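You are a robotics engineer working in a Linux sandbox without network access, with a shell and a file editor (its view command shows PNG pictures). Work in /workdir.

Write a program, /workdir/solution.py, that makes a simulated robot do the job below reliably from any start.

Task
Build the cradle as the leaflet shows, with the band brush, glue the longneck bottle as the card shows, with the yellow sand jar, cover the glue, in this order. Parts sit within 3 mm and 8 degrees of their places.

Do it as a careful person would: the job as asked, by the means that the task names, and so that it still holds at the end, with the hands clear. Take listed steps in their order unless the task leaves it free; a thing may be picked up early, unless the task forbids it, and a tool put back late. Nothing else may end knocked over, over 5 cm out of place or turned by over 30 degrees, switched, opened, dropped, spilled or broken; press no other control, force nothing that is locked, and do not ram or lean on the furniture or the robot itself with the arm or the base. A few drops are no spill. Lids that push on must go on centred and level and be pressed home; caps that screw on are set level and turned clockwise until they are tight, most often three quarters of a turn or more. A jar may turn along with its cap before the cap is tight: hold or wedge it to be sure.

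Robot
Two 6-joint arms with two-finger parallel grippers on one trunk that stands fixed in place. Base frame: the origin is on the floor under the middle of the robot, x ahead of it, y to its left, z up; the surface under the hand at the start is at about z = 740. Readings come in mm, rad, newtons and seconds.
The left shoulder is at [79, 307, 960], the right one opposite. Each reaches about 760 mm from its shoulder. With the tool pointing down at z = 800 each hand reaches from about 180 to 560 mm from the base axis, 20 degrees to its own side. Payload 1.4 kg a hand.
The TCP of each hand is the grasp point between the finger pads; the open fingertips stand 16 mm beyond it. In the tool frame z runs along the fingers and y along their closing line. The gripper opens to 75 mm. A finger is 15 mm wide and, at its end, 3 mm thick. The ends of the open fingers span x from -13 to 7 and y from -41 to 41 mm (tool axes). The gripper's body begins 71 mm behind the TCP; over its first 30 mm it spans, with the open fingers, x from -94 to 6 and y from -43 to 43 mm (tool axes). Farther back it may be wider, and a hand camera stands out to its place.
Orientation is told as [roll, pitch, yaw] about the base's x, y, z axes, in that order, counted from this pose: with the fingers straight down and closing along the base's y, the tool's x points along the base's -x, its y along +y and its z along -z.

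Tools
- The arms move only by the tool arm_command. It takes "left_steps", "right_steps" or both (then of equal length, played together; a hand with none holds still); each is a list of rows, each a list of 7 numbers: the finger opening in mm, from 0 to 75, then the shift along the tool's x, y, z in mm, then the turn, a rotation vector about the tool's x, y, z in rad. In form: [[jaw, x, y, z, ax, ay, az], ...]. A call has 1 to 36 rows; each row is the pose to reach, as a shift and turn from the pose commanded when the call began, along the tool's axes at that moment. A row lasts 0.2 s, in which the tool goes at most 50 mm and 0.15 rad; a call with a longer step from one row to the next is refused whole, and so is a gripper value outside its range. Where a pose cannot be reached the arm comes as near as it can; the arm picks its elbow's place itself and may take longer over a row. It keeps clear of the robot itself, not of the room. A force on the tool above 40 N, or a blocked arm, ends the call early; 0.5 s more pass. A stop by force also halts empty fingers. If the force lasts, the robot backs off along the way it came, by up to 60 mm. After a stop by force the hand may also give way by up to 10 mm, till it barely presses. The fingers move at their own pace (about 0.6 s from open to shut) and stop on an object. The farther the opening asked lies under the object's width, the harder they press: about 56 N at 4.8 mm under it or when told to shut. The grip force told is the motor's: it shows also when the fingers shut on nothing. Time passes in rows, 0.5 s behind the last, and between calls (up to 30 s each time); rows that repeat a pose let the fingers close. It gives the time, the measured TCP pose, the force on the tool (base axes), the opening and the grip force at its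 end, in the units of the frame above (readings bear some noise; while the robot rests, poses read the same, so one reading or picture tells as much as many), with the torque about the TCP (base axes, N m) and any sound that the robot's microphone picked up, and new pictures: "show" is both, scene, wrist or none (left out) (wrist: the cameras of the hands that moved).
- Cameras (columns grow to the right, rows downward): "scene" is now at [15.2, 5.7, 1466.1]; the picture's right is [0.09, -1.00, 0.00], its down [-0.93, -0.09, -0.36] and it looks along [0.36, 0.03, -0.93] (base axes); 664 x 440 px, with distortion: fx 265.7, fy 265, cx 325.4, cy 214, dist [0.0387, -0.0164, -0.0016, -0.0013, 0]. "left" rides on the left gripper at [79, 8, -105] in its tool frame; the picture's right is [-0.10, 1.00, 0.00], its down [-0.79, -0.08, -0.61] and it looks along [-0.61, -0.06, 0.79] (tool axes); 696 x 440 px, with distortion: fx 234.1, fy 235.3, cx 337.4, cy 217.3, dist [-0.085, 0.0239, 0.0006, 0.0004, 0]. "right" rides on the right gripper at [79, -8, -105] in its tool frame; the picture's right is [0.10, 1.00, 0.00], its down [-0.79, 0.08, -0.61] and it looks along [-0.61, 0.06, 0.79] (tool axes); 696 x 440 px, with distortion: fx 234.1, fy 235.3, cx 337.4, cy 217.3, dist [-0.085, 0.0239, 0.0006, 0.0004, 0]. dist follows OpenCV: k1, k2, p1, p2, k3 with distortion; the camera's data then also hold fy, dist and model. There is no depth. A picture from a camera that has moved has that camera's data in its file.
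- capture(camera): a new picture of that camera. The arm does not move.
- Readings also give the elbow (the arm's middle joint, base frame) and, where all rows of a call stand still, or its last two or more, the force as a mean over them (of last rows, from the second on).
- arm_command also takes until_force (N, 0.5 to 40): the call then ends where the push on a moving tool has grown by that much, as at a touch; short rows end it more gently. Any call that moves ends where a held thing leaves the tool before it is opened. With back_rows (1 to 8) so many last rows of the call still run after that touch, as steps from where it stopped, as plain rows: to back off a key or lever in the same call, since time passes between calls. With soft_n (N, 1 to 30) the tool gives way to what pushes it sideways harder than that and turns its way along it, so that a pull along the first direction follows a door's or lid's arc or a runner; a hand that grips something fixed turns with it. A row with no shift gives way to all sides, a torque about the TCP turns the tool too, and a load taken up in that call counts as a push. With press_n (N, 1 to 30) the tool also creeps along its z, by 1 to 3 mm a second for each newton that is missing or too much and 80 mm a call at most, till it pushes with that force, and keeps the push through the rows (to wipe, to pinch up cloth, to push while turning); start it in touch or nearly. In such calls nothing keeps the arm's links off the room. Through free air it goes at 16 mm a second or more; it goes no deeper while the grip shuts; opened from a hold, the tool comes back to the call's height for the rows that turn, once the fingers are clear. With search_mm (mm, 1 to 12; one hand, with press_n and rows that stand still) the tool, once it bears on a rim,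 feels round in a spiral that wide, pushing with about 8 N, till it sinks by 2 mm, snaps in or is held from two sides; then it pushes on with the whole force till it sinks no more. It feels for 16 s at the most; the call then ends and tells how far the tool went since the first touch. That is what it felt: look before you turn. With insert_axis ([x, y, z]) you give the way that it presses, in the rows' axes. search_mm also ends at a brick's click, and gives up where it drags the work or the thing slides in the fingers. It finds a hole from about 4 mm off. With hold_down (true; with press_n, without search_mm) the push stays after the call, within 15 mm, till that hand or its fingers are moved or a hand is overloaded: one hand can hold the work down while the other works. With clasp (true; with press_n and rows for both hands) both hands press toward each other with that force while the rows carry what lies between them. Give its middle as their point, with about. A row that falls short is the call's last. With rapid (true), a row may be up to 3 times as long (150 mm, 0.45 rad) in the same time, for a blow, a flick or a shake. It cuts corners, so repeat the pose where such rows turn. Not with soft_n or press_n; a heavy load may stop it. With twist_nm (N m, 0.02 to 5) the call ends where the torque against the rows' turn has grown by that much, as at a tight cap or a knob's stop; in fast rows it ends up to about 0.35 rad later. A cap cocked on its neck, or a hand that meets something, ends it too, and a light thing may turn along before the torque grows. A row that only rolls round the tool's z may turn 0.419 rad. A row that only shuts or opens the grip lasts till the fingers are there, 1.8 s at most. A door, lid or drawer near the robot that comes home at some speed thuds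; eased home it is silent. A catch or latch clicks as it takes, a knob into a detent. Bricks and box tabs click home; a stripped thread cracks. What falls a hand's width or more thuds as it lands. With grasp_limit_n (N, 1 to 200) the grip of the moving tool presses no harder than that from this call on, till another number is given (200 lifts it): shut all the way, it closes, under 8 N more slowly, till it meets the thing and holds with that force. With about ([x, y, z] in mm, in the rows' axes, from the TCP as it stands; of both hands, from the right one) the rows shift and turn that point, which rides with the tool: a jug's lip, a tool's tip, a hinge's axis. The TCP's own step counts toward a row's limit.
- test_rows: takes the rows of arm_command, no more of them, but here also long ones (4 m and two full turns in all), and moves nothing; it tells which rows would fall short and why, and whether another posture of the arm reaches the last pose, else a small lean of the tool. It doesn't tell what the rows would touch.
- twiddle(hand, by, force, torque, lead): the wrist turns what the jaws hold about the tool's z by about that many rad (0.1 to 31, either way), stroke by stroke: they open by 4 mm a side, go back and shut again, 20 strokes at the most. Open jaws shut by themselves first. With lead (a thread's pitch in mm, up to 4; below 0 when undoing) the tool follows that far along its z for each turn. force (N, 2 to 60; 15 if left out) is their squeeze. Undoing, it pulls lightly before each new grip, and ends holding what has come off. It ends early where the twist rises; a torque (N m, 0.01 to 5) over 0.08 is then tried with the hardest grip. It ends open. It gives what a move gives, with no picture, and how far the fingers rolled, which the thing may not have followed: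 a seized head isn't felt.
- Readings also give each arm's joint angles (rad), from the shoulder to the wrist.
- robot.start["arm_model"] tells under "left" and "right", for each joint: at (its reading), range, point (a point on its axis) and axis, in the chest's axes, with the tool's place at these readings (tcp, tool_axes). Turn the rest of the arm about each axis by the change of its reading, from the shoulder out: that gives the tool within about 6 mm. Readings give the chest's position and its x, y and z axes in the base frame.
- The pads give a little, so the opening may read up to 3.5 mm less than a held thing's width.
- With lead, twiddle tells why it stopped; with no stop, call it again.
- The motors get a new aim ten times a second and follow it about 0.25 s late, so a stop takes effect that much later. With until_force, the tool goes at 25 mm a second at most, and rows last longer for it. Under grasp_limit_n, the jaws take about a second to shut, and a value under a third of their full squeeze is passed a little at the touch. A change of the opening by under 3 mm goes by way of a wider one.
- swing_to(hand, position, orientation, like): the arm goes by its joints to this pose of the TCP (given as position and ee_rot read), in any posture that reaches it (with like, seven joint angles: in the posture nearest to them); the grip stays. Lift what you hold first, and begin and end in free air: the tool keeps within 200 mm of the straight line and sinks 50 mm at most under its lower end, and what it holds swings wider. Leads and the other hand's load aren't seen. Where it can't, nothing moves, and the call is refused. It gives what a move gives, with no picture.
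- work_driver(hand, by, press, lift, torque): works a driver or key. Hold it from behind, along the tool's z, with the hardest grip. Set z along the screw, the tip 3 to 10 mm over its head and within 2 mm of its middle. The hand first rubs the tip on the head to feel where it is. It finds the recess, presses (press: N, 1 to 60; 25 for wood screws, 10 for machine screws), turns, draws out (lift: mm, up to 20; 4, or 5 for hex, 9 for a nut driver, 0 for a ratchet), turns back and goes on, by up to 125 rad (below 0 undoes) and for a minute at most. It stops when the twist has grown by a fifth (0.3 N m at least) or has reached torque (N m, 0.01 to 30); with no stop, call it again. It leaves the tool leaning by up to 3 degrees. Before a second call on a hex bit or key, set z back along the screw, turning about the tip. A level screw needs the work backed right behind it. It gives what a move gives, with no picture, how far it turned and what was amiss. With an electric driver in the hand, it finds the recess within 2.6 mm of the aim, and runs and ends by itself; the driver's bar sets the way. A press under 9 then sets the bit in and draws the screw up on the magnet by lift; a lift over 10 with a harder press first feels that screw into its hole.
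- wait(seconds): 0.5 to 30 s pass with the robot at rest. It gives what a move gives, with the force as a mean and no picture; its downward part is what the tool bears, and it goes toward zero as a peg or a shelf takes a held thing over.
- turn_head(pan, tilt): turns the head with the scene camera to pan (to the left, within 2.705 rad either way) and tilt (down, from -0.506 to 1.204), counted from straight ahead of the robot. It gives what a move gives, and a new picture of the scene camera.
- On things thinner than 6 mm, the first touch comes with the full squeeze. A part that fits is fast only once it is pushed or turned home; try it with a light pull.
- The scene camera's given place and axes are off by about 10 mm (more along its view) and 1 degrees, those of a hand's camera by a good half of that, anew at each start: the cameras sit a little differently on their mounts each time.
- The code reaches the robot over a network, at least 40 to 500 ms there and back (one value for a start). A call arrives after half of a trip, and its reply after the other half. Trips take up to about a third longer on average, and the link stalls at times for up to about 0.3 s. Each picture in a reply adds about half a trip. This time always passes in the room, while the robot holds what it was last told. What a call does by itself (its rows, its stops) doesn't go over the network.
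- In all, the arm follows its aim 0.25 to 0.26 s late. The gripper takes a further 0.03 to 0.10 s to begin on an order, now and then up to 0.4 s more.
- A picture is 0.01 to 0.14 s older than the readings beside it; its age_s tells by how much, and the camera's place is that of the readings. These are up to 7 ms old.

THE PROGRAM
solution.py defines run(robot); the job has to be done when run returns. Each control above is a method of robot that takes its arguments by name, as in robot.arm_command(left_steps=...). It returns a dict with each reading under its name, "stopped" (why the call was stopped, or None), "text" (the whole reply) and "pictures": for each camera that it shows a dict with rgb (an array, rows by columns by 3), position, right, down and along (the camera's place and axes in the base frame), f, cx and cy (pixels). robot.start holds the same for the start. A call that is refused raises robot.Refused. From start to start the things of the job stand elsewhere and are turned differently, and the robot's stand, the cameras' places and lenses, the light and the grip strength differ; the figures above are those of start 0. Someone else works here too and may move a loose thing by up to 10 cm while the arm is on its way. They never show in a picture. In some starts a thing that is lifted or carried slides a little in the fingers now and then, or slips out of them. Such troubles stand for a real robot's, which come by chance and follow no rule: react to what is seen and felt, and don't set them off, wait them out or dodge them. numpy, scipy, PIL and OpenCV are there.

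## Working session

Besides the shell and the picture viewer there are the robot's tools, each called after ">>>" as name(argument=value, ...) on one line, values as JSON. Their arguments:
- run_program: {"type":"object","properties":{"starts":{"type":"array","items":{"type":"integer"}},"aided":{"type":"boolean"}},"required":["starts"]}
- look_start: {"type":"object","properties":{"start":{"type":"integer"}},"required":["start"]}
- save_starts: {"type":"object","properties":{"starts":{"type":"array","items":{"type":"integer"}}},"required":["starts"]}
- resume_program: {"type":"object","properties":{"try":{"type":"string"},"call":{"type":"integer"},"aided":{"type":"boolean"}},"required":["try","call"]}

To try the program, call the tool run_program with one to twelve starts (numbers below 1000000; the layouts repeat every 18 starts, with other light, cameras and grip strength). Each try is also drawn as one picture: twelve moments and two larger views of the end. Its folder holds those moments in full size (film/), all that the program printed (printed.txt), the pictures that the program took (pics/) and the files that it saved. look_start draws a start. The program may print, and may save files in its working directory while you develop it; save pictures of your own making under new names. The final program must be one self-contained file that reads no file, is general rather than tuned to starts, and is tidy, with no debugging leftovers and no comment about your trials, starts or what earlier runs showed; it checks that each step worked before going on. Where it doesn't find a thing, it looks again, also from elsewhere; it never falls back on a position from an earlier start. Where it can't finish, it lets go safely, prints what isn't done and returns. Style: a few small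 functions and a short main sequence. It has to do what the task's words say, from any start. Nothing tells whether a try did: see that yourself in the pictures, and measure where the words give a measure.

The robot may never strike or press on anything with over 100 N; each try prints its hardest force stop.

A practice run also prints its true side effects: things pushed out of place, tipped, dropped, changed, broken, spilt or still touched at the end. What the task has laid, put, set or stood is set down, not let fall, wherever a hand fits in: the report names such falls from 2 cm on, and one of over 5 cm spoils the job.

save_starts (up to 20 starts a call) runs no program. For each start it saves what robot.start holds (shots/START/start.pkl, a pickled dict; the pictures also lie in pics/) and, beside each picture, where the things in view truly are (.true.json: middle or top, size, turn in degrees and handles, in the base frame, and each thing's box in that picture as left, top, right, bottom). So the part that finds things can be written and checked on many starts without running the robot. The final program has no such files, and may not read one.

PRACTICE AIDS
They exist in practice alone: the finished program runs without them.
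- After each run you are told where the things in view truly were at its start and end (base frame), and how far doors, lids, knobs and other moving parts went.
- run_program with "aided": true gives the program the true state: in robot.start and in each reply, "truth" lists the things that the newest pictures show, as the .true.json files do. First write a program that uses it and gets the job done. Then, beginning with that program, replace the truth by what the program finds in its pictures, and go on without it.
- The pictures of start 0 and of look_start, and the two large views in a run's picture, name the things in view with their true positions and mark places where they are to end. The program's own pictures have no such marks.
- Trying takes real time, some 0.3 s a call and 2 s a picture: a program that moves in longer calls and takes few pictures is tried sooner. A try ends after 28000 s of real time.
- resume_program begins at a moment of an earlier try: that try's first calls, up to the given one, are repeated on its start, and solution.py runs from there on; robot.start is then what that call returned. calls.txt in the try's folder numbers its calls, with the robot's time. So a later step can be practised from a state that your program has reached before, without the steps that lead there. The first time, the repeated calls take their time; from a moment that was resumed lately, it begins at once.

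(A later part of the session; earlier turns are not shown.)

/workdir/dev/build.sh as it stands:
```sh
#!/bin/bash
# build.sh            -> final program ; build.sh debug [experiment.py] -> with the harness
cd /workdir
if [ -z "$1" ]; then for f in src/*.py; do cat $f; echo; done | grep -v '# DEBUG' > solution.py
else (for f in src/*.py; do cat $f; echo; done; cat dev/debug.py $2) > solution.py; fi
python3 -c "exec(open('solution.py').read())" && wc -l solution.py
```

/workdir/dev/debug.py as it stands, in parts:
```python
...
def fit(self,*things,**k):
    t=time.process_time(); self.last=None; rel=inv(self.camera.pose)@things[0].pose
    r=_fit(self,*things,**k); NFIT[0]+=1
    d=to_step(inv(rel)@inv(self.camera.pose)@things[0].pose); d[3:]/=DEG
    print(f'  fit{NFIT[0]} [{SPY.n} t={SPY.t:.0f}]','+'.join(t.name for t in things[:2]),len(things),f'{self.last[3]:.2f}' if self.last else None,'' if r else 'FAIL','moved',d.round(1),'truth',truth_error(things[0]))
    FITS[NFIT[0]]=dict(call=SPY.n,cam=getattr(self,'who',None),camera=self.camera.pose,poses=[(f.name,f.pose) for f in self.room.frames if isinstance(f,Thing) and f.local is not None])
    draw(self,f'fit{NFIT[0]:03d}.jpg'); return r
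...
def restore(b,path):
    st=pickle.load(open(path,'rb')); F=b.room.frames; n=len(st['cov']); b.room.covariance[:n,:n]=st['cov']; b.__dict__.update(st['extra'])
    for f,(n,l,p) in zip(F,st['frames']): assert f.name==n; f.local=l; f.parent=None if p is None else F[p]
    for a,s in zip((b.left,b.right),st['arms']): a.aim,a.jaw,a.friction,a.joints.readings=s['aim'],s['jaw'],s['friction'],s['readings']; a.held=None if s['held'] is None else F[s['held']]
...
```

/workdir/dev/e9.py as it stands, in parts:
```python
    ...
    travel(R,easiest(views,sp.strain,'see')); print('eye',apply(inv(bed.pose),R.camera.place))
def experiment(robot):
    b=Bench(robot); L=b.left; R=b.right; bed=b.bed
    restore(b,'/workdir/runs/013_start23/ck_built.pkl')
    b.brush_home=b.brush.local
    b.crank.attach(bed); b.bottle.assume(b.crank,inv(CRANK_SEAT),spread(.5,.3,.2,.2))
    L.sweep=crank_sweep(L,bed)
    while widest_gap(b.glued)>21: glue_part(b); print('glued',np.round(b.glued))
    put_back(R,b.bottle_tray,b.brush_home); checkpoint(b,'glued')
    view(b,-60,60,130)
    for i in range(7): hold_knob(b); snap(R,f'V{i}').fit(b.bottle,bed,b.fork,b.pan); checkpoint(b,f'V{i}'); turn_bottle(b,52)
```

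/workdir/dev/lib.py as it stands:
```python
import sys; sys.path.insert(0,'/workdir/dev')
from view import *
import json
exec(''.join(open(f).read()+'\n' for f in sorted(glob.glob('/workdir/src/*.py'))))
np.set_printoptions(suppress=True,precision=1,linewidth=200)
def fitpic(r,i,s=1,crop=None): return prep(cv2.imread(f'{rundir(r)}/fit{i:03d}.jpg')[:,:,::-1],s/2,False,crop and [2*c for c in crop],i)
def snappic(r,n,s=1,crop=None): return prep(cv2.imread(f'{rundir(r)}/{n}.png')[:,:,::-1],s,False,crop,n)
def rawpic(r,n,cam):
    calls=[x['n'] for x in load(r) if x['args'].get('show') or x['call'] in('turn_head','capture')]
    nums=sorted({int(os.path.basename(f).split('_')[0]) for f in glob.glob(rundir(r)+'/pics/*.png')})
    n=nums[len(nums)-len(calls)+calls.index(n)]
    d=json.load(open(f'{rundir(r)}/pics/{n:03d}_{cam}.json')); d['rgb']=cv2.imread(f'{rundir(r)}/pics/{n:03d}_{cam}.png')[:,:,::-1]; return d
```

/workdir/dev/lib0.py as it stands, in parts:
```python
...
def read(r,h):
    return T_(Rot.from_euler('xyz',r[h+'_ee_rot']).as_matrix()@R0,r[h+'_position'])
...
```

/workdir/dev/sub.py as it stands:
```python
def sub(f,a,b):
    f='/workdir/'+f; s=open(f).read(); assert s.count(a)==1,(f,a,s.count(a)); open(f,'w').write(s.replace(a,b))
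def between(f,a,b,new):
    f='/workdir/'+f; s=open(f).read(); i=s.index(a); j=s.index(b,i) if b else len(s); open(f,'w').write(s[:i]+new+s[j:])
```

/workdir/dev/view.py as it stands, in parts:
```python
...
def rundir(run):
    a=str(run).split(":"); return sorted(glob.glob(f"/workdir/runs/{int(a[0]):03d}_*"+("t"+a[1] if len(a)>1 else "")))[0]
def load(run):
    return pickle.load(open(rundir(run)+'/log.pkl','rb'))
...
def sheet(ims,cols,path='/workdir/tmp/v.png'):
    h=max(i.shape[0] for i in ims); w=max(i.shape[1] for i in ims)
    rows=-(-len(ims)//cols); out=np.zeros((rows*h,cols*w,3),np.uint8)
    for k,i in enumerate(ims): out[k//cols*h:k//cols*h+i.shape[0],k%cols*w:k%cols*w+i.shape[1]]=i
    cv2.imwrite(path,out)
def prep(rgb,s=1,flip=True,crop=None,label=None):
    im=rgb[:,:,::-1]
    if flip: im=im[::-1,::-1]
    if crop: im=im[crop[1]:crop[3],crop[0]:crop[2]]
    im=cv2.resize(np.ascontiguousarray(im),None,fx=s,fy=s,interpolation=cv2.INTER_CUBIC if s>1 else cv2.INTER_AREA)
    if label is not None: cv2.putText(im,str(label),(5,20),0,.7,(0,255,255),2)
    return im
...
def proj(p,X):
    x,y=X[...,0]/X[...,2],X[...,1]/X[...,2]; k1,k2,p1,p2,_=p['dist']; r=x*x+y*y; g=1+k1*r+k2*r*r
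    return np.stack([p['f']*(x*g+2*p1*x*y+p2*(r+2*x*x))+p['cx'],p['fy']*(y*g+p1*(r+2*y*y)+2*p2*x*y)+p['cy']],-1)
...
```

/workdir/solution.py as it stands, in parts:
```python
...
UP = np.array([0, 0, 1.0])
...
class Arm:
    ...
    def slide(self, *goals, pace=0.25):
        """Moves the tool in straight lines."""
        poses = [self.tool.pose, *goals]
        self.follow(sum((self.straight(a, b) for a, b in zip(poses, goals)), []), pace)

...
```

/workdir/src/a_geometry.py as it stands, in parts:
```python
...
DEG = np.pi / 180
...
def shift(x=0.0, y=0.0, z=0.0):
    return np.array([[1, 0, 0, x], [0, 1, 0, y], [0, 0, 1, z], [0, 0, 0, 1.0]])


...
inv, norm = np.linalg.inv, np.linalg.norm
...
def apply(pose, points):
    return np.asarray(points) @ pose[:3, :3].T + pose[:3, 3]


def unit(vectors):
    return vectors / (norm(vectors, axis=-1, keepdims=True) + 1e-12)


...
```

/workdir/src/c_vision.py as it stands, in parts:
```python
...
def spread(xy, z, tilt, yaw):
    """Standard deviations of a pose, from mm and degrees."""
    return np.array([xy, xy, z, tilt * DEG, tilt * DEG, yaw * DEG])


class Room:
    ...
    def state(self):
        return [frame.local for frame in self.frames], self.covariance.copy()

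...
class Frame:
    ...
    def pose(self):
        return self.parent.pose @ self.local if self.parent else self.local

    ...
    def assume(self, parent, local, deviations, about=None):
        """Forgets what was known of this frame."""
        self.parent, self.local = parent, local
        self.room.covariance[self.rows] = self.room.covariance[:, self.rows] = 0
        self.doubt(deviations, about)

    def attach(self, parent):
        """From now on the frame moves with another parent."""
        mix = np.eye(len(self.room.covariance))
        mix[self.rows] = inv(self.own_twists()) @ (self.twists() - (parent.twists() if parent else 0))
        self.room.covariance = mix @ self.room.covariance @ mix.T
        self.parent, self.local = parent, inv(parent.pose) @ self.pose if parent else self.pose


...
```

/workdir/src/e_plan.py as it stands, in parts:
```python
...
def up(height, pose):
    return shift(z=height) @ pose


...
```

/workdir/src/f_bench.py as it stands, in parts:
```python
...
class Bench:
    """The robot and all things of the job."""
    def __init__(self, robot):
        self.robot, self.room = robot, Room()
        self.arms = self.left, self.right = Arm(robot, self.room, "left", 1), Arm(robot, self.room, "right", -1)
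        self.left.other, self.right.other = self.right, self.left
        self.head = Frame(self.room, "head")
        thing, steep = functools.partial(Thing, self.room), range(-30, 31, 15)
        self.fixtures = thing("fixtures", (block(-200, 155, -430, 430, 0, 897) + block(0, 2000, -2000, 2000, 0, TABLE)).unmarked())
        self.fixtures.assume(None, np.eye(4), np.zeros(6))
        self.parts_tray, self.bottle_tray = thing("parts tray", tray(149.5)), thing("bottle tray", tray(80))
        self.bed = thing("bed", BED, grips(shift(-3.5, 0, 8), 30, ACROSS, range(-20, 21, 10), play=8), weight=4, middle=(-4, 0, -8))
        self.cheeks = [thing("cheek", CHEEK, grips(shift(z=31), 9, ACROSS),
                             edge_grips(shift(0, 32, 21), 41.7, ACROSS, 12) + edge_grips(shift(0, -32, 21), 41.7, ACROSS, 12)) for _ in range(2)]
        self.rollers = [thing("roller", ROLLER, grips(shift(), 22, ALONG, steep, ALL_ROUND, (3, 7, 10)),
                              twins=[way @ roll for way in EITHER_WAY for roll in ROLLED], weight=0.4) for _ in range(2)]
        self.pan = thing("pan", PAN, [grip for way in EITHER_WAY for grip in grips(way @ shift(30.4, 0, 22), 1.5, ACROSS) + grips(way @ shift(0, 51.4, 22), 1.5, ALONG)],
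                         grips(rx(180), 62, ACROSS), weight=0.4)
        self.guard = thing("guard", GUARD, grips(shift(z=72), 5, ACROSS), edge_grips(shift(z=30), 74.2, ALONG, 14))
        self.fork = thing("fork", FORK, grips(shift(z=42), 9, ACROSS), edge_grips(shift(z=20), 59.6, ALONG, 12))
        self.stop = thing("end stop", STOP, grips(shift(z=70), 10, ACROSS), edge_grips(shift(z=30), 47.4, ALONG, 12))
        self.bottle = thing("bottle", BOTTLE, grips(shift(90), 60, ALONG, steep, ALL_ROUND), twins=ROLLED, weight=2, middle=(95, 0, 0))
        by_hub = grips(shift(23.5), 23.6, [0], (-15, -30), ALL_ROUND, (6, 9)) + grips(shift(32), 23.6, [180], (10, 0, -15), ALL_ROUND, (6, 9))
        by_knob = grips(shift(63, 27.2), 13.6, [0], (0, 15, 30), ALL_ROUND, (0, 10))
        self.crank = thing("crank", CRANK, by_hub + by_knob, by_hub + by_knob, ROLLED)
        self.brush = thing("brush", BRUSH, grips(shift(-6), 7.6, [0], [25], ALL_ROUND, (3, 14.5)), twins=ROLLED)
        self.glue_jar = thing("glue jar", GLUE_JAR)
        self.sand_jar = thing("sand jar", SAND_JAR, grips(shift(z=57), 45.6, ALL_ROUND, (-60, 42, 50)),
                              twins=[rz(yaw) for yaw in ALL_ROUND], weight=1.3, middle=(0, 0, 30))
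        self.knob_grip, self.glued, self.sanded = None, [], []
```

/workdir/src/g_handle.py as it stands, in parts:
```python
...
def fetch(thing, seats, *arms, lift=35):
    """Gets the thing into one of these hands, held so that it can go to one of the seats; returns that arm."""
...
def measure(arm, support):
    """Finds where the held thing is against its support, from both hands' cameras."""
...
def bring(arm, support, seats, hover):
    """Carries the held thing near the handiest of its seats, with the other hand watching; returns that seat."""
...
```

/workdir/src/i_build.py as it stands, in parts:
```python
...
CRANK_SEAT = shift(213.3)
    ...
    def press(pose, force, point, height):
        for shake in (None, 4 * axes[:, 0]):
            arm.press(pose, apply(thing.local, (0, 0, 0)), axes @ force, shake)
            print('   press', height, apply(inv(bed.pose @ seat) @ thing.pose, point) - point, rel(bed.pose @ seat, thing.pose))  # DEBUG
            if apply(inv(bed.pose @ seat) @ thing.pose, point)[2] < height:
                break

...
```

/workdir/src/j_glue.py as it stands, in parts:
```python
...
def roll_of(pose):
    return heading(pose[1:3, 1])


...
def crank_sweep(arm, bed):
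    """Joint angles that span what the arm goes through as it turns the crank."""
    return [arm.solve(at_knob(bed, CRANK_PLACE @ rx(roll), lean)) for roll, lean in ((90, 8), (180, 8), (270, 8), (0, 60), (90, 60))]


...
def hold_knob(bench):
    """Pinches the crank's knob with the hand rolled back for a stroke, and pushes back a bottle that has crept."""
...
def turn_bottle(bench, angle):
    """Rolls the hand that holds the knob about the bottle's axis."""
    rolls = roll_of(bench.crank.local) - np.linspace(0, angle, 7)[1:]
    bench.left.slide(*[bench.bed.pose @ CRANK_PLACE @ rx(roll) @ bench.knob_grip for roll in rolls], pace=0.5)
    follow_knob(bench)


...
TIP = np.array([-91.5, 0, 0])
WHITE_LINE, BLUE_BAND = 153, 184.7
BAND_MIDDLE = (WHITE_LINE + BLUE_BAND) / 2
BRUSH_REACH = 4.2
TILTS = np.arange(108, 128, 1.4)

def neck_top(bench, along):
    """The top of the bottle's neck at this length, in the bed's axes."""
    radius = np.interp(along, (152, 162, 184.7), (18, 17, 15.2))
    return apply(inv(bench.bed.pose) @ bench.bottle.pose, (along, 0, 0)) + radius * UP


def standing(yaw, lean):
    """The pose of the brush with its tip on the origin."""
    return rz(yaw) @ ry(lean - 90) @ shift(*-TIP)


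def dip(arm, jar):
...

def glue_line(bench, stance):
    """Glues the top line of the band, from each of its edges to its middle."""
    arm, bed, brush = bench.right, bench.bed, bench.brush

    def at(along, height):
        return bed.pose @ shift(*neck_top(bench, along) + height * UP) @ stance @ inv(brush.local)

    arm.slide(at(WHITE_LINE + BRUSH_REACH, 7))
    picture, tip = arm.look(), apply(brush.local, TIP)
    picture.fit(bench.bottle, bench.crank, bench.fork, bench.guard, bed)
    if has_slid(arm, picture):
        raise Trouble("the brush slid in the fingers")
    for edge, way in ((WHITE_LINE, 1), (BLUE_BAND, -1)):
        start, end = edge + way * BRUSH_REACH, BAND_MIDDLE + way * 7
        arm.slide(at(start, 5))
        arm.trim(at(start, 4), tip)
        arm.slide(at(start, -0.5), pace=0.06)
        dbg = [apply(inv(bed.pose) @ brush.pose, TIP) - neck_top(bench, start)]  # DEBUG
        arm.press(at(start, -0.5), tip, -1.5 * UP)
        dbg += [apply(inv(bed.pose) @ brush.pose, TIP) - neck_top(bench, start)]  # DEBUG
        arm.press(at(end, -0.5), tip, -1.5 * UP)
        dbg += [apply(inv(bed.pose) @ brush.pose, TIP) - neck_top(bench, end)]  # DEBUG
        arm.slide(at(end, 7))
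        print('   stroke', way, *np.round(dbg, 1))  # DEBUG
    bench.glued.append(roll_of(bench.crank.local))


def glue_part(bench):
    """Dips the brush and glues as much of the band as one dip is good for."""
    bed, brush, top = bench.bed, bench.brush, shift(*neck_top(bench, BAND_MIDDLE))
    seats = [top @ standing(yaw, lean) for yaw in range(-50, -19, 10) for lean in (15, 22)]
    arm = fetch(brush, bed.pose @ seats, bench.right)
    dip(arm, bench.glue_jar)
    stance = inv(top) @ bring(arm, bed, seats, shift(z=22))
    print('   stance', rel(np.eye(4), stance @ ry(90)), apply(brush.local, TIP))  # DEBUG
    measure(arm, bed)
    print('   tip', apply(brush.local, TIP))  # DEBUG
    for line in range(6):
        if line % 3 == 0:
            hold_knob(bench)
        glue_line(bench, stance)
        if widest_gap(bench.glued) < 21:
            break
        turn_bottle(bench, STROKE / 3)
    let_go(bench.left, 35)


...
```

View /workdir/tmp/v.png

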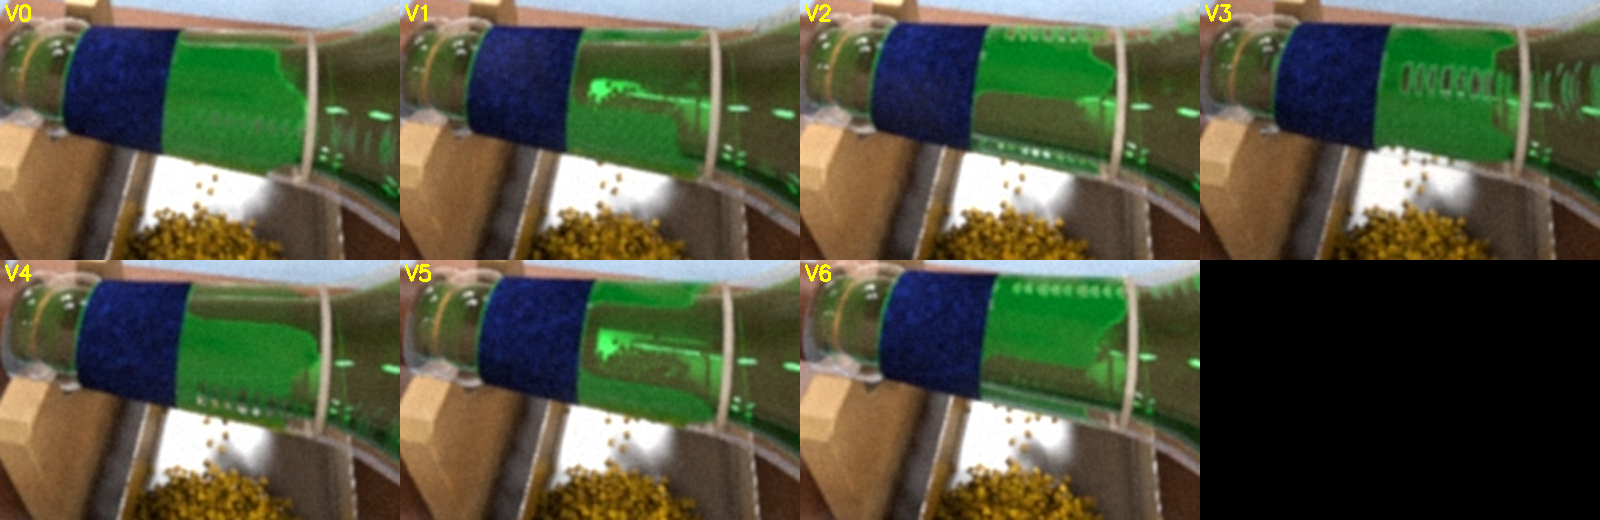

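View /workdir/tmp/w.png

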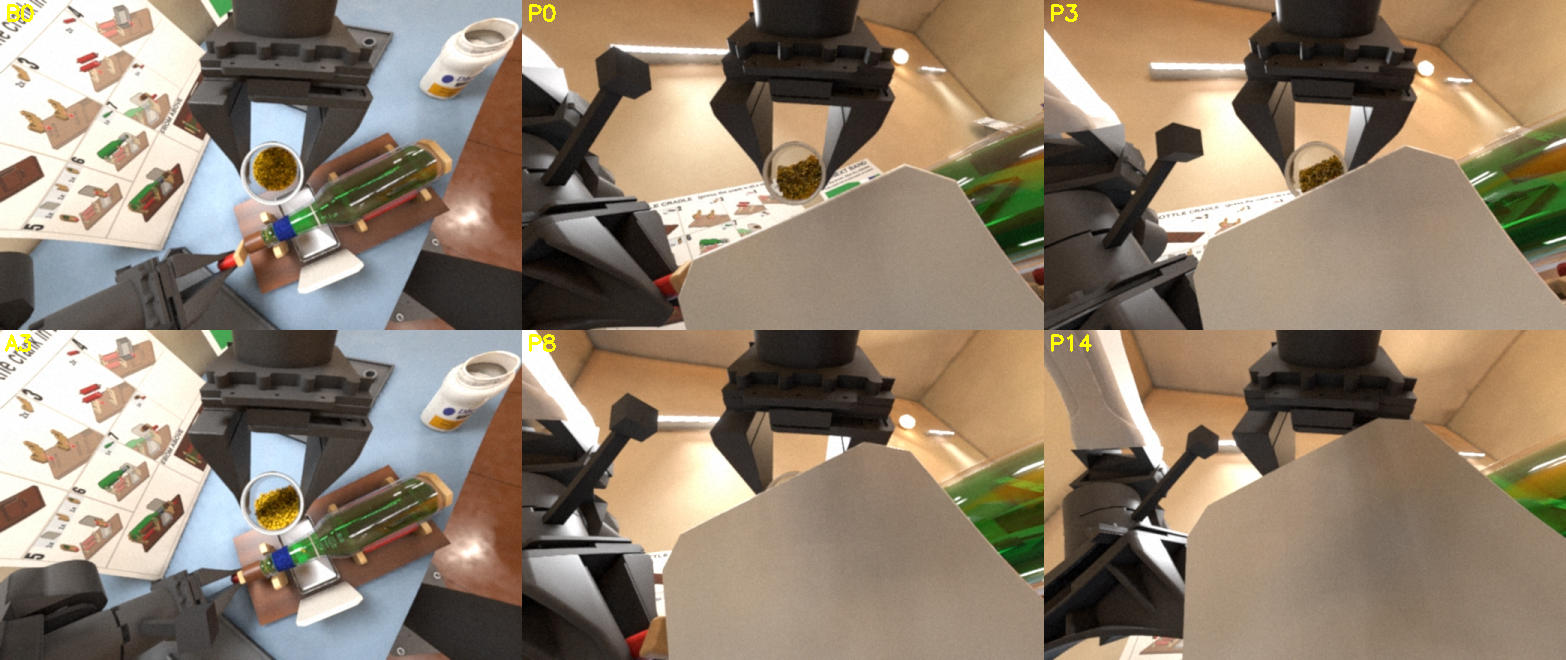

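```bash
cd /workdir && cat >> dev/lib.py <<'E'

def fitdata(r,i):
    F=pickle.load(open(rundir(r)+'/fits.pkl','rb'))[i]; d=rawpic(r,F['cam'][1],F['cam'][0]); return F,d,dict(F['poses'])
def unwrap(r,i,s=3):
    "rows: crank roll at which this line is on top (0..360), columns: length 140..195"
    F,d,P=fitdata(r,i); xs=np.arange(140,195,1/s); th=np.arange(0,360,1.)*DEG; X,T=np.meshgrid(xs,th); R=np.interp(X,(142,152,162,184.7,208),(20.7,18,17,15.2,13.2))
    N=np.stack([0*T,np.sin(T),np.cos(T)],-1); V=inv(F['camera'])@P['bottle']; Q=apply(V,N*R[...,None]+X[...,None]*[1,0,0]); c=-(unit(Q)*(N@V[:3,:3].T)).sum(2)
    uv=proj(d,Q).astype(np.float32); return cv2.remap(np.ascontiguousarray(d['rgb'][:,:,::-1]),uv[...,0],uv[...,1],cv2.INTER_CUBIC),c
def coat(r,L):
    U=[unwrap(r,i) for i in L]; k=np.argmax([c.mean(1) for _,c in U],0); im=np.array([U[j][0][n]*(U[j][1][n].mean()>.3) for n,j in enumerate(k)],np.uint8)
    for t in range(0,360,30): cv2.putText(im,str(t),(0,t+8),0,.3,(0,255,255))
    return im
E
cat > tmp/t.py <<'E'
exec(open('dev/lib.py').read())
import re
ims=[]
for r in (25,26):
    txt=open(rundir(r)+'/out.txt').read(); ims.append(coat(r,[int(m) for m in re.findall(r'fit(\d+) .* bottle\+bed',txt)]))
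    if r==25: ims.append(coat(r,[int(m) for m in re.findall(r'fit(\d+) .* bottle\+crank',txt)]))
L=[int(m) for m in re.findall(r'fit(\d+) .* bed\+cheek',txt)]
print([round(roll_of(inv(P['bed'])@P['crank'])%360) for P in (fitdata(26,i)[2] for i in L)])
sheet([cv2.resize(i,None,fx=2,fy=2) for i in ims],3)
sheet([snappic(26,'A%d'%i,2,(310,170,490,370)) for i in range(15)],5,'tmp/w.png')
E
python3 tmp/t.py; ls -l --time-style=full-iso runs/026_start23/{fit001.jpg,B0.png,B7.png,B14.png,V0.png,V6.png} runs/025_start23/{fit001.jpg,V6.png} | cut -c30-
```

```text
[67, 10, 313, 261, 217, 170, 125, 76, 24, 331, 282, 237, 191, 146, 97]
77 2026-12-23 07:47:45.466087184 +0000 runs/025_start23/V6.png
11 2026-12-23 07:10:13.282188327 +0000 runs/025_start23/fit001.jpg
36 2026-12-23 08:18:38.206003980 +0000 runs/026_start23/B0.png
29 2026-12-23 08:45:34.093931412 +0000 runs/026_start23/B14.png
63 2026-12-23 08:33:17.813964478 +0000 runs/026_start23/B7.png
71 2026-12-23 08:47:50.937925267 +0000 runs/026_start23/V0.png
68 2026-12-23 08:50:24.073918389 +0000 runs/026_start23/V6.png
15 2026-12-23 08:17:54.870005926 +0000 runs/026_start23/fit001.jpg
```

View /workdir/tmp/v.png

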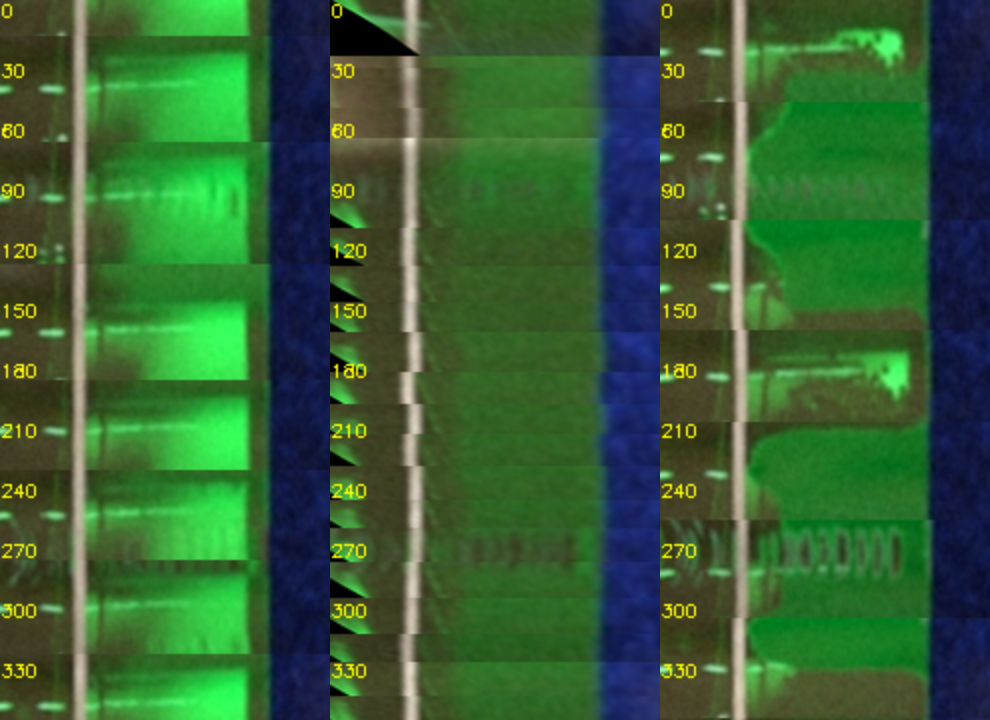

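View /workdir/tmp/w.png

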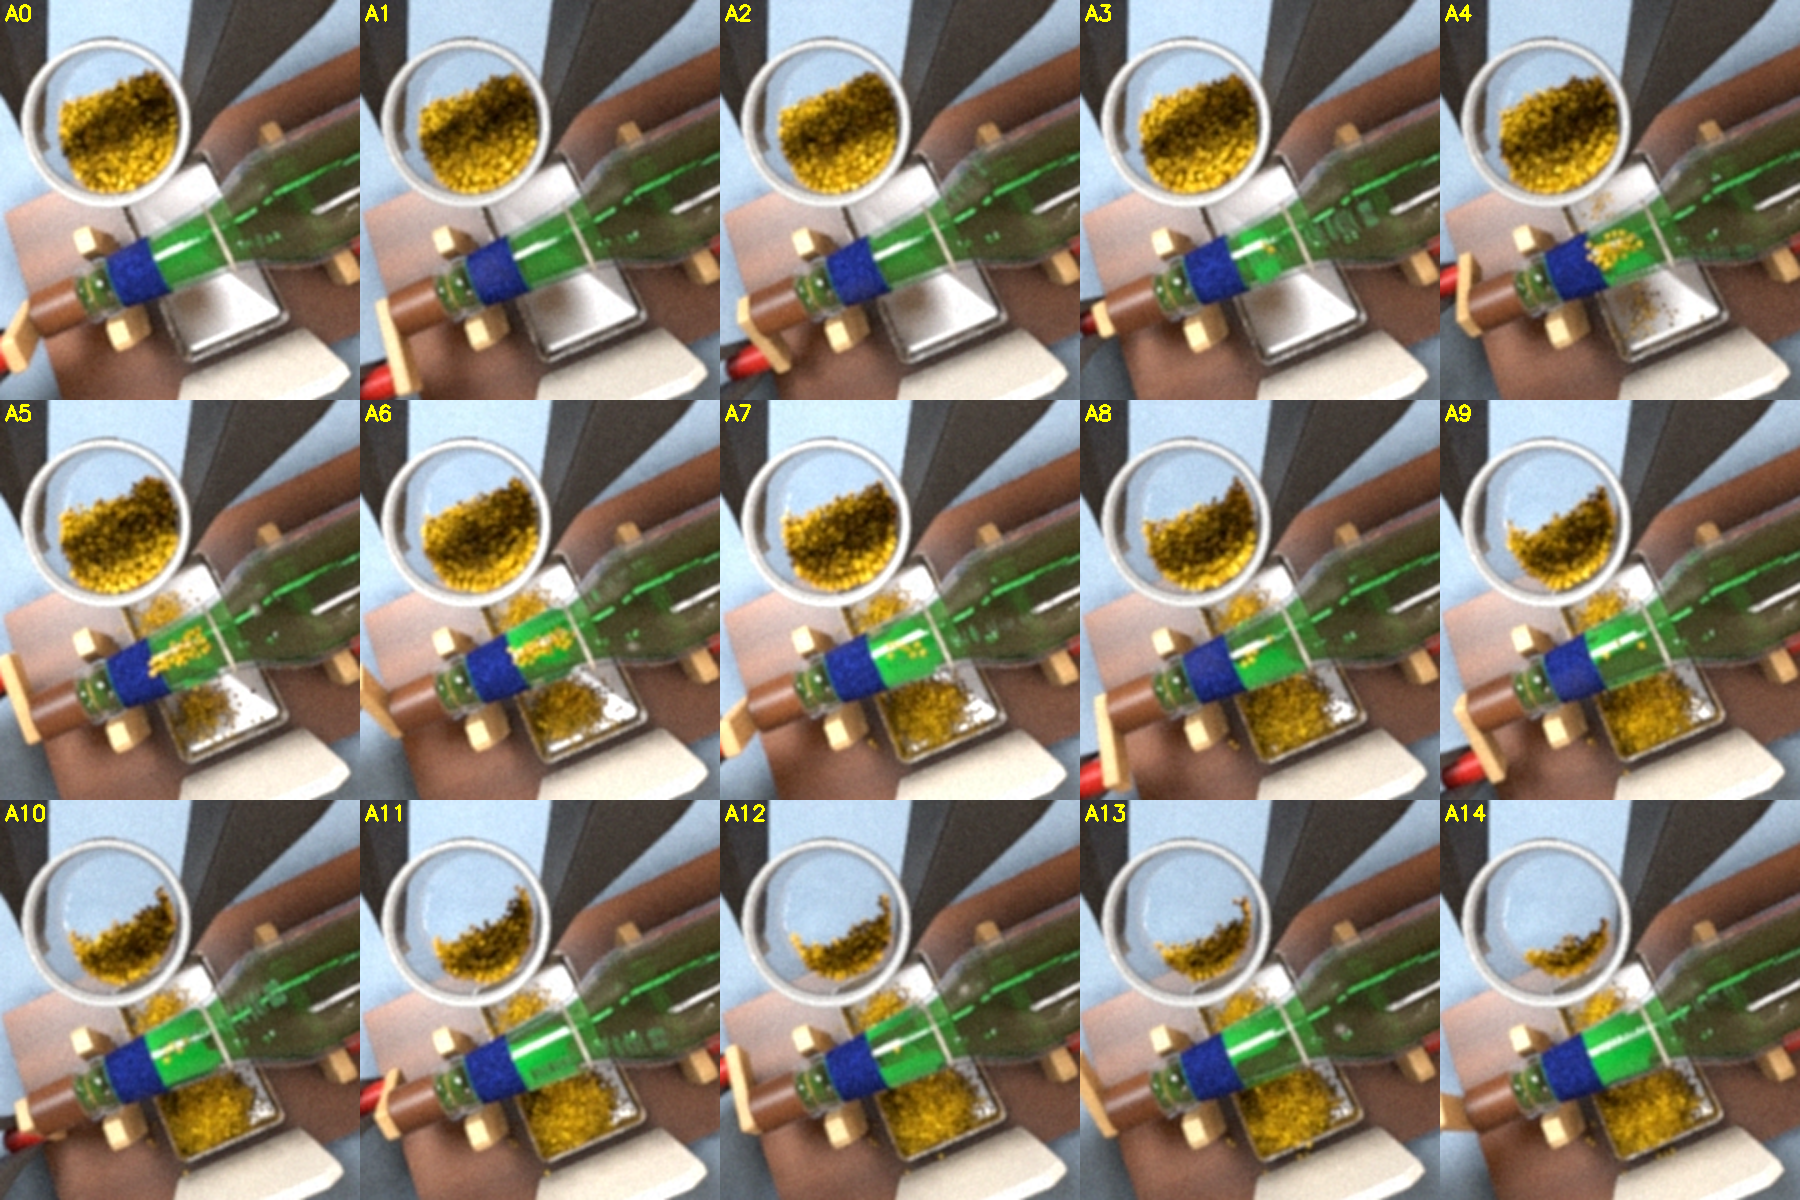

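```bash
cd /workdir && python3 -c "
exec(open('dev/lib.py').read())
c=(300,285,420,385)
ims=[snappic(26,'V%d'%i,5,c) for i in (1,2,4,5)]+[snappic(22,'V%d'%i,5,(290,290,410,390)) for i in (0,1,4,5,6)]
sheet([((i/255.)**.7*255).astype('uint8') for i in ims],3)
"
```

```text
(no output)
```

View /workdir/tmp/v.png

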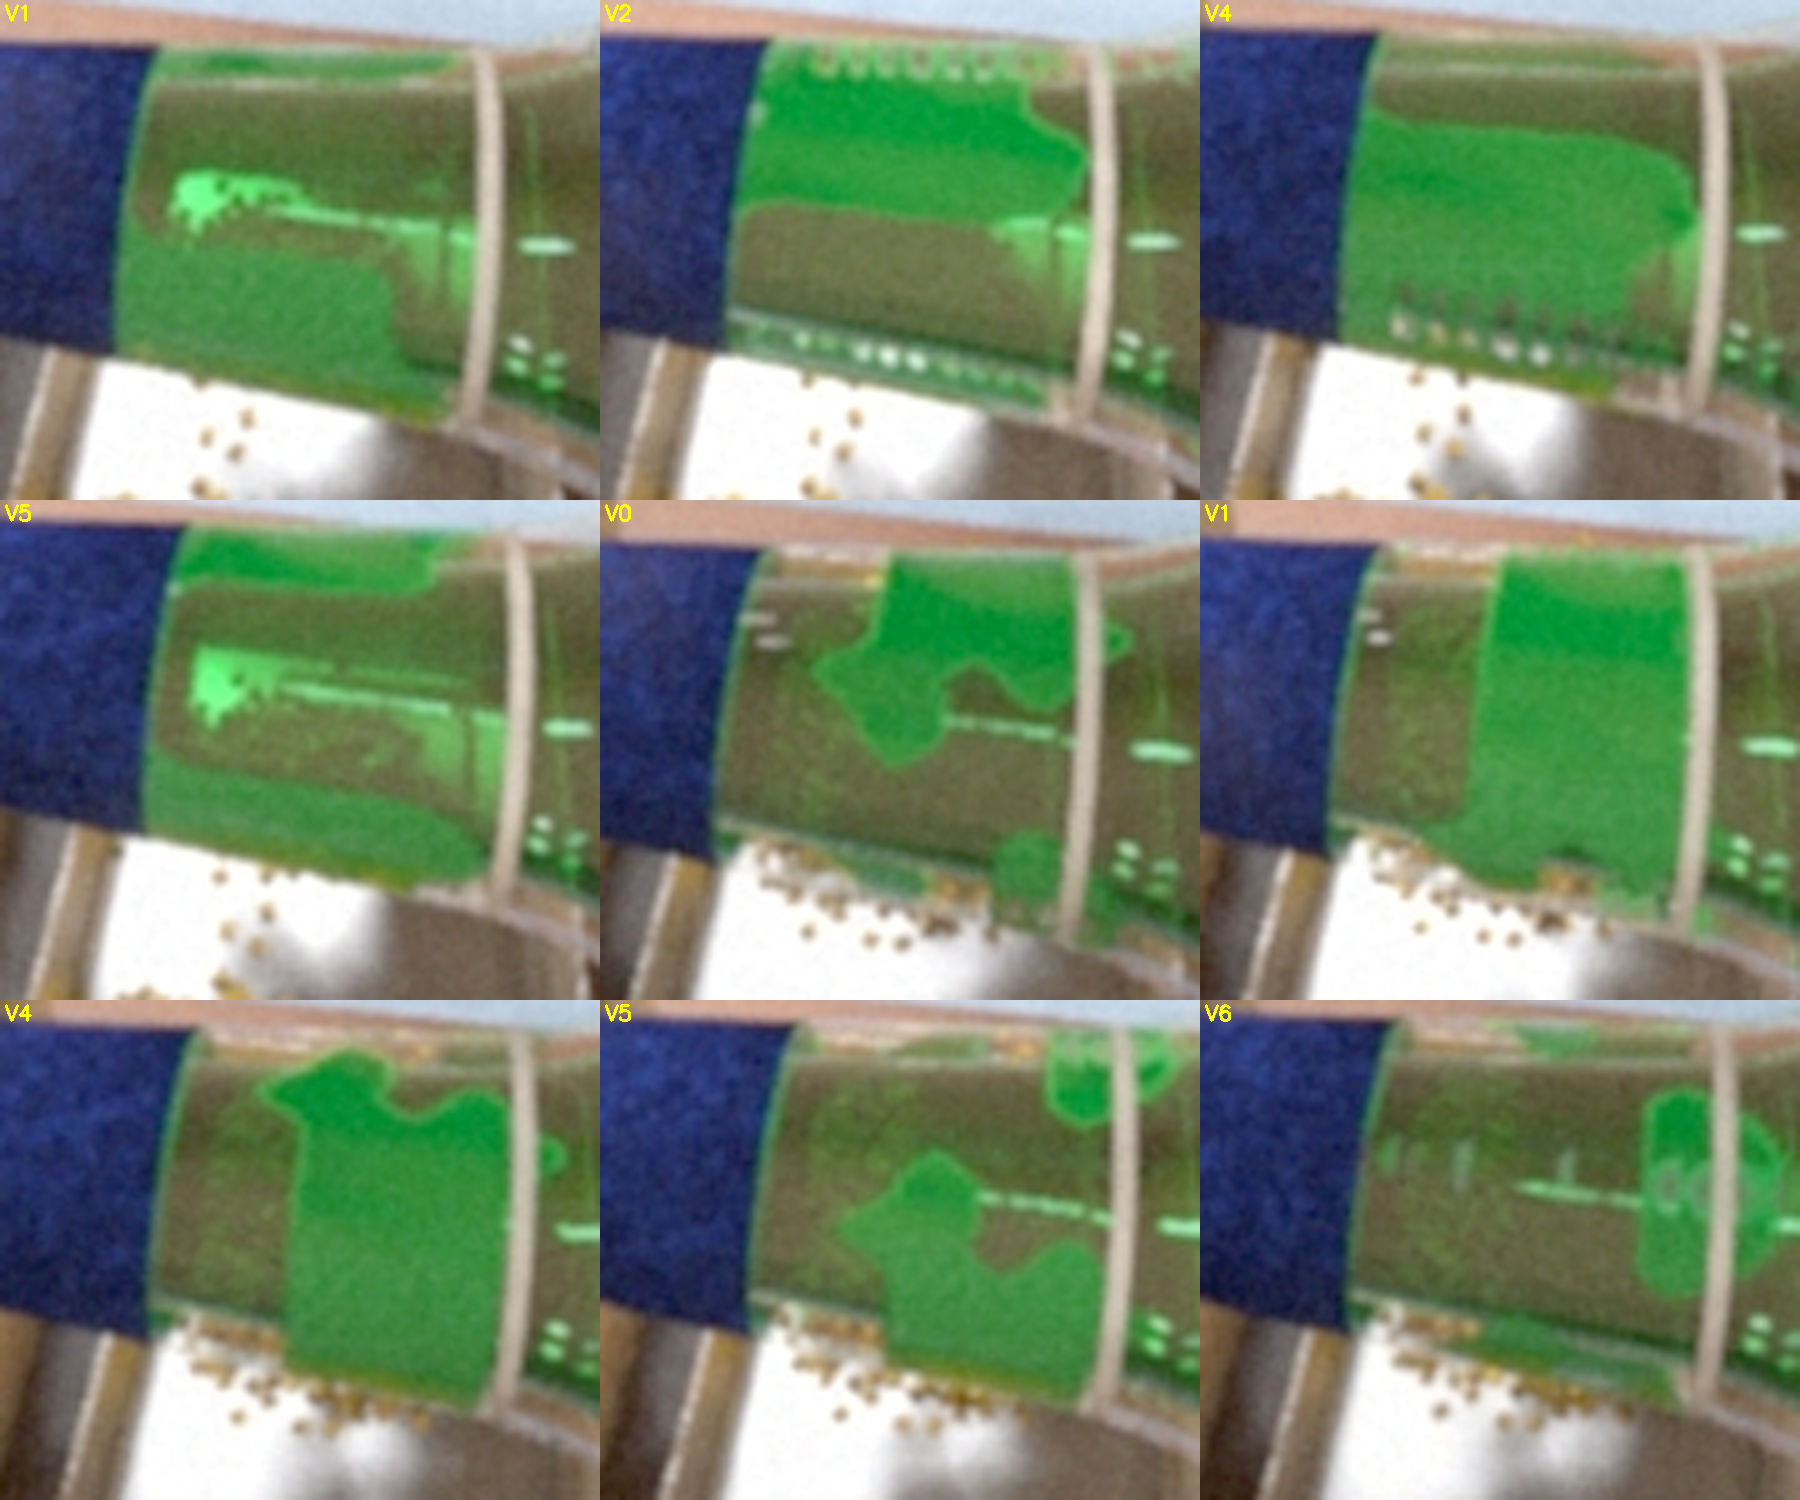

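```bash
cd /workdir && cat > tmp/t.py <<'E'
exec(open('dev/lib.py').read())
import re
txt=open(rundir(25)+'/out.txt').read()
ims=[]
for i in [int(m) for m in re.findall(r'fit(\d+) .* bottle\+crank',txt)]:
    F,d,P=fitdata(25,i); c=proj(d,apply(inv(F['camera'])@P['bottle'],(168,0,0))); x,y=np.int32([695-c[0],439-c[1]])
    im=prep(np.pad(d['rgb'],((40,0),(0,0),(0,0))),4,True,(x-36,y-38,x+36,y+34),round(roll_of(inv(P['bed'])@P['crank'])%360)); ims.append(np.clip(im*1.6,0,255).astype('uint8'))
sheet(ims,6)
E
python3 tmp/t.py
```

```text
(no output)
```

View /workdir/tmp/v.png

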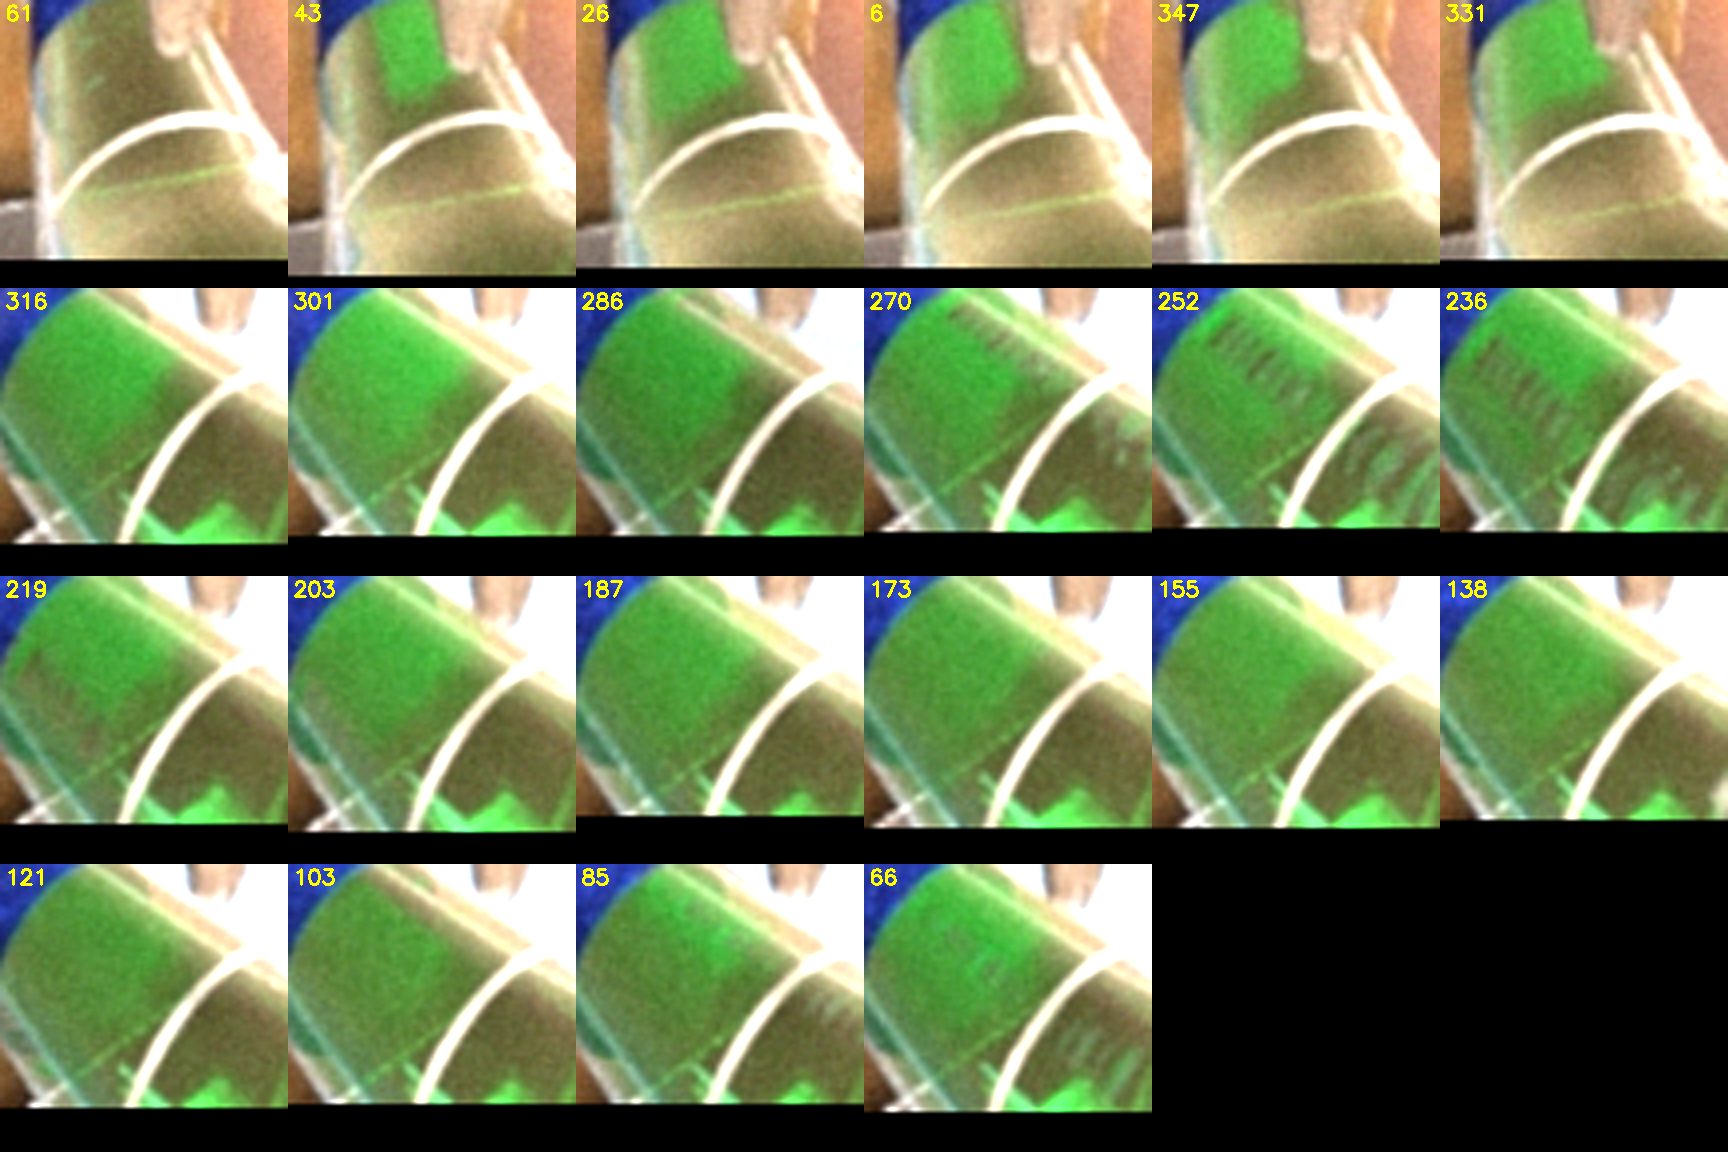

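```bash
cd /workdir
python3 - <<'E'
exec(open('dev/sub.py').read())
between('src/j_glue.py','def glue_line','def glue_part','''def glue_line(bench, stance):
    """Draws the brush along the top of the band, and learns by how much its tip misses both ends."""
    arm, bed, brush = bench.right, bench.bed, bench.brush
    ends = [neck_top(bench, along) for along in LINE]

    def at(end, height):
        return bed.pose @ shift(*ends[end] + bench.leads[end] + height * UP) @ stance @ inv(brush.local)

    def learn(end):
        miss = ends[end] - apply(inv(bed.pose) @ brush.pose, TIP)
        bench.leads[end] += np.clip(0.6 * miss, -3, 3) * (1, 1, 0)
        print('   stroke', end, -miss.round(1), bench.leads[end].round(1))  # DEBUG
        HOOK(end)  # DEBUG

    arm.slide(at(0, 7), at(0, -0.5), pace=0.15)
    learn(0)
    arm.press(at(1, -0.5), apply(brush.local, TIP), -1.5 * UP, pace=0.08)
    learn(1)
    arm.slide(up(9, arm.tool.pose))
    bench.glued.append(roll_of(bench.crank.local))


''')
sub('src/j_glue.py','BRUSH_REACH = 4.2\n','LINE = WHITE_LINE + 4, BLUE_BAND - 4\n')
sub('src/f_bench.py','self.knob_grip, self.glued, self.sanded = None, [], []','self.knob_grip, self.leads, self.glued, self.sanded = None, np.zeros((2, 3)), [], []')
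s=open('dev/e9.py').read()
open('dev/e11.py','w').write(s[:s.index('def experiment')]+'''def experiment(robot):
    global LINE,HOOK
    b=Bench(robot); L=b.left; R=b.right; bed=b.bed; brush=b.brush
    restore(b,'/workdir/runs/013_start23/ck_built.pkl')
    b.crank.attach(bed); b.bottle.assume(b.crank,inv(CRANK_SEAT),spread(.5,.3,.2,.2))
    L.sweep=crank_sweep(L,bed); top=shift(*neck_top(b,BAND_MIDDLE))
    seats=[top@standing(-40,15)]; fetch(brush,bed.pose@seats,R); dip(R,b.glue_jar)
    stance=inv(top)@bring(R,bed,seats,shift(z=22)); measure(R,bed)
    def look(n): print('LOOK',n); R.look().fit(b.bottle,b.crank,b.fork,b.guard,bed)
    def HOOK(e):
        look('contact')
        if L.jaw>0: st=b.room.state(); p=L.look(); print('LOOK left'); p.fit(b.bottle,b.crank,b.fork,b.guard,bed); b.room.restore(st)
    LINE=(162,174); look('before'); glue_line(b,stance)
    for LINE in ((168,168),(162,174)):
        hold_knob(b); turn_bottle(b,30); look('after'); turn_bottle(b,22); look('after'); glue_line(b,stance)
    hold_knob(b); turn_bottle(b,30); look('after')
''')
E
dev/build.sh debug dev/e11.py && time python3 dev/fake.py 5 | tail -3
```

```text
1557 solution.py
   follow [  0.18  -0.14   1.28 -73.94  -0.08  -0.04]
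LOOK after
END calls 62 t 102.30000000000005 cpu 2
real	0m1.594s
user	0m1.919s
sys	0m0.063s
```

>>> resume_program(try="013_start23", call=332, aided=true)

```text
start 23: the program ran to its end; ended at 827 s after 60 calls; force stops 0; side effects: cradle crank is still touched; picture: runs/027_start23/film.png
truly, at the start (base frame, mm): cradle bed middle [387.0, 42.0, 748.0], turned 87.0 degrees; roller cheek middle [489.0, 447.0, 767.0], turned -87.0 degrees; roller cheek middle [491.0, 392.0, 767.0], turned -87.0 degrees; rubber roller middle [311.0, 406.0, 762.0], turned -48.0 degrees; rubber roller middle [365.0, 409.0, 762.0], turned -48.0 degrees; end stop middle [494.0, 337.0, 789.0], turned -87.0 degrees; neck fork middle [497.0, 277.0, 780.0], turned -87.0 degrees; catch pan middle [349.0, 278.0, 757.0], turned -87.0 degrees; sand guard middle [413.0, 411.0, 794.0], turned -87.0 degrees; longneck bottle middle [543.0, -253.0, 779.0], turned 106.0 degrees; crank cork middle [355.0, -425.0, 751.0], turned 106.0 degrees; band brush middle [470.0, -212.0, 765.0], turned 90.0 degrees; yellow sand jar middle [387.0, -175.0, 779.0], turned 75.0 degrees; glue jar middle [315.0, -280.0, 787.0], turned 110.0 degrees; cradle parts tray middle [418.0, 349.0, 761.0], turned -87.0 degrees; bottle and brush tray middle [515.0, -255.0, 761.0], turned -90.0 degrees
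truly, at the end (base frame, mm): cradle bed middle [383.0, 24.0, 748.0], turned 56.0 degrees; roller cheek middle [318.0, -74.0, 767.0], turned -124.0 degrees; roller cheek middle [370.0, 4.0, 767.0], turned -124.0 degrees; rubber roller middle [324.0, -21.0, 776.0], turned 147.0 degrees; end stop middle [307.0, -89.0, 789.0], turned -124.0 degrees; neck fork middle [432.0, 98.0, 781.0], turned -123.0 degrees; catch pan middle [407.0, 59.0, 757.0], turned -124.0 degrees; sand guard middle [353.0, 95.0, 794.0], turned 56.0 degrees; longneck bottle middle [375.0, 13.0, 809.0], turned -33.0 degrees; crank cork middle [448.0, 129.0, 797.0], turned 147.0 degrees; band brush middle [435.0, 69.0, 926.0], turned -164.0 degrees; yellow sand jar middle [387.0, -175.0, 779.0], turned 75.0 degrees; cradle parts tray middle [418.0, 349.0, 761.0], turned -87.0 degrees; bottle cradle leaflet middle [757.0, 84.0, 873.0], turned -75.0 degrees; bottle and brush tray middle [515.0, -255.0, 761.0], turned -90.0 degrees; glue jar middle [315.0, -280.0, 787.0], turned 110.0 degrees
```

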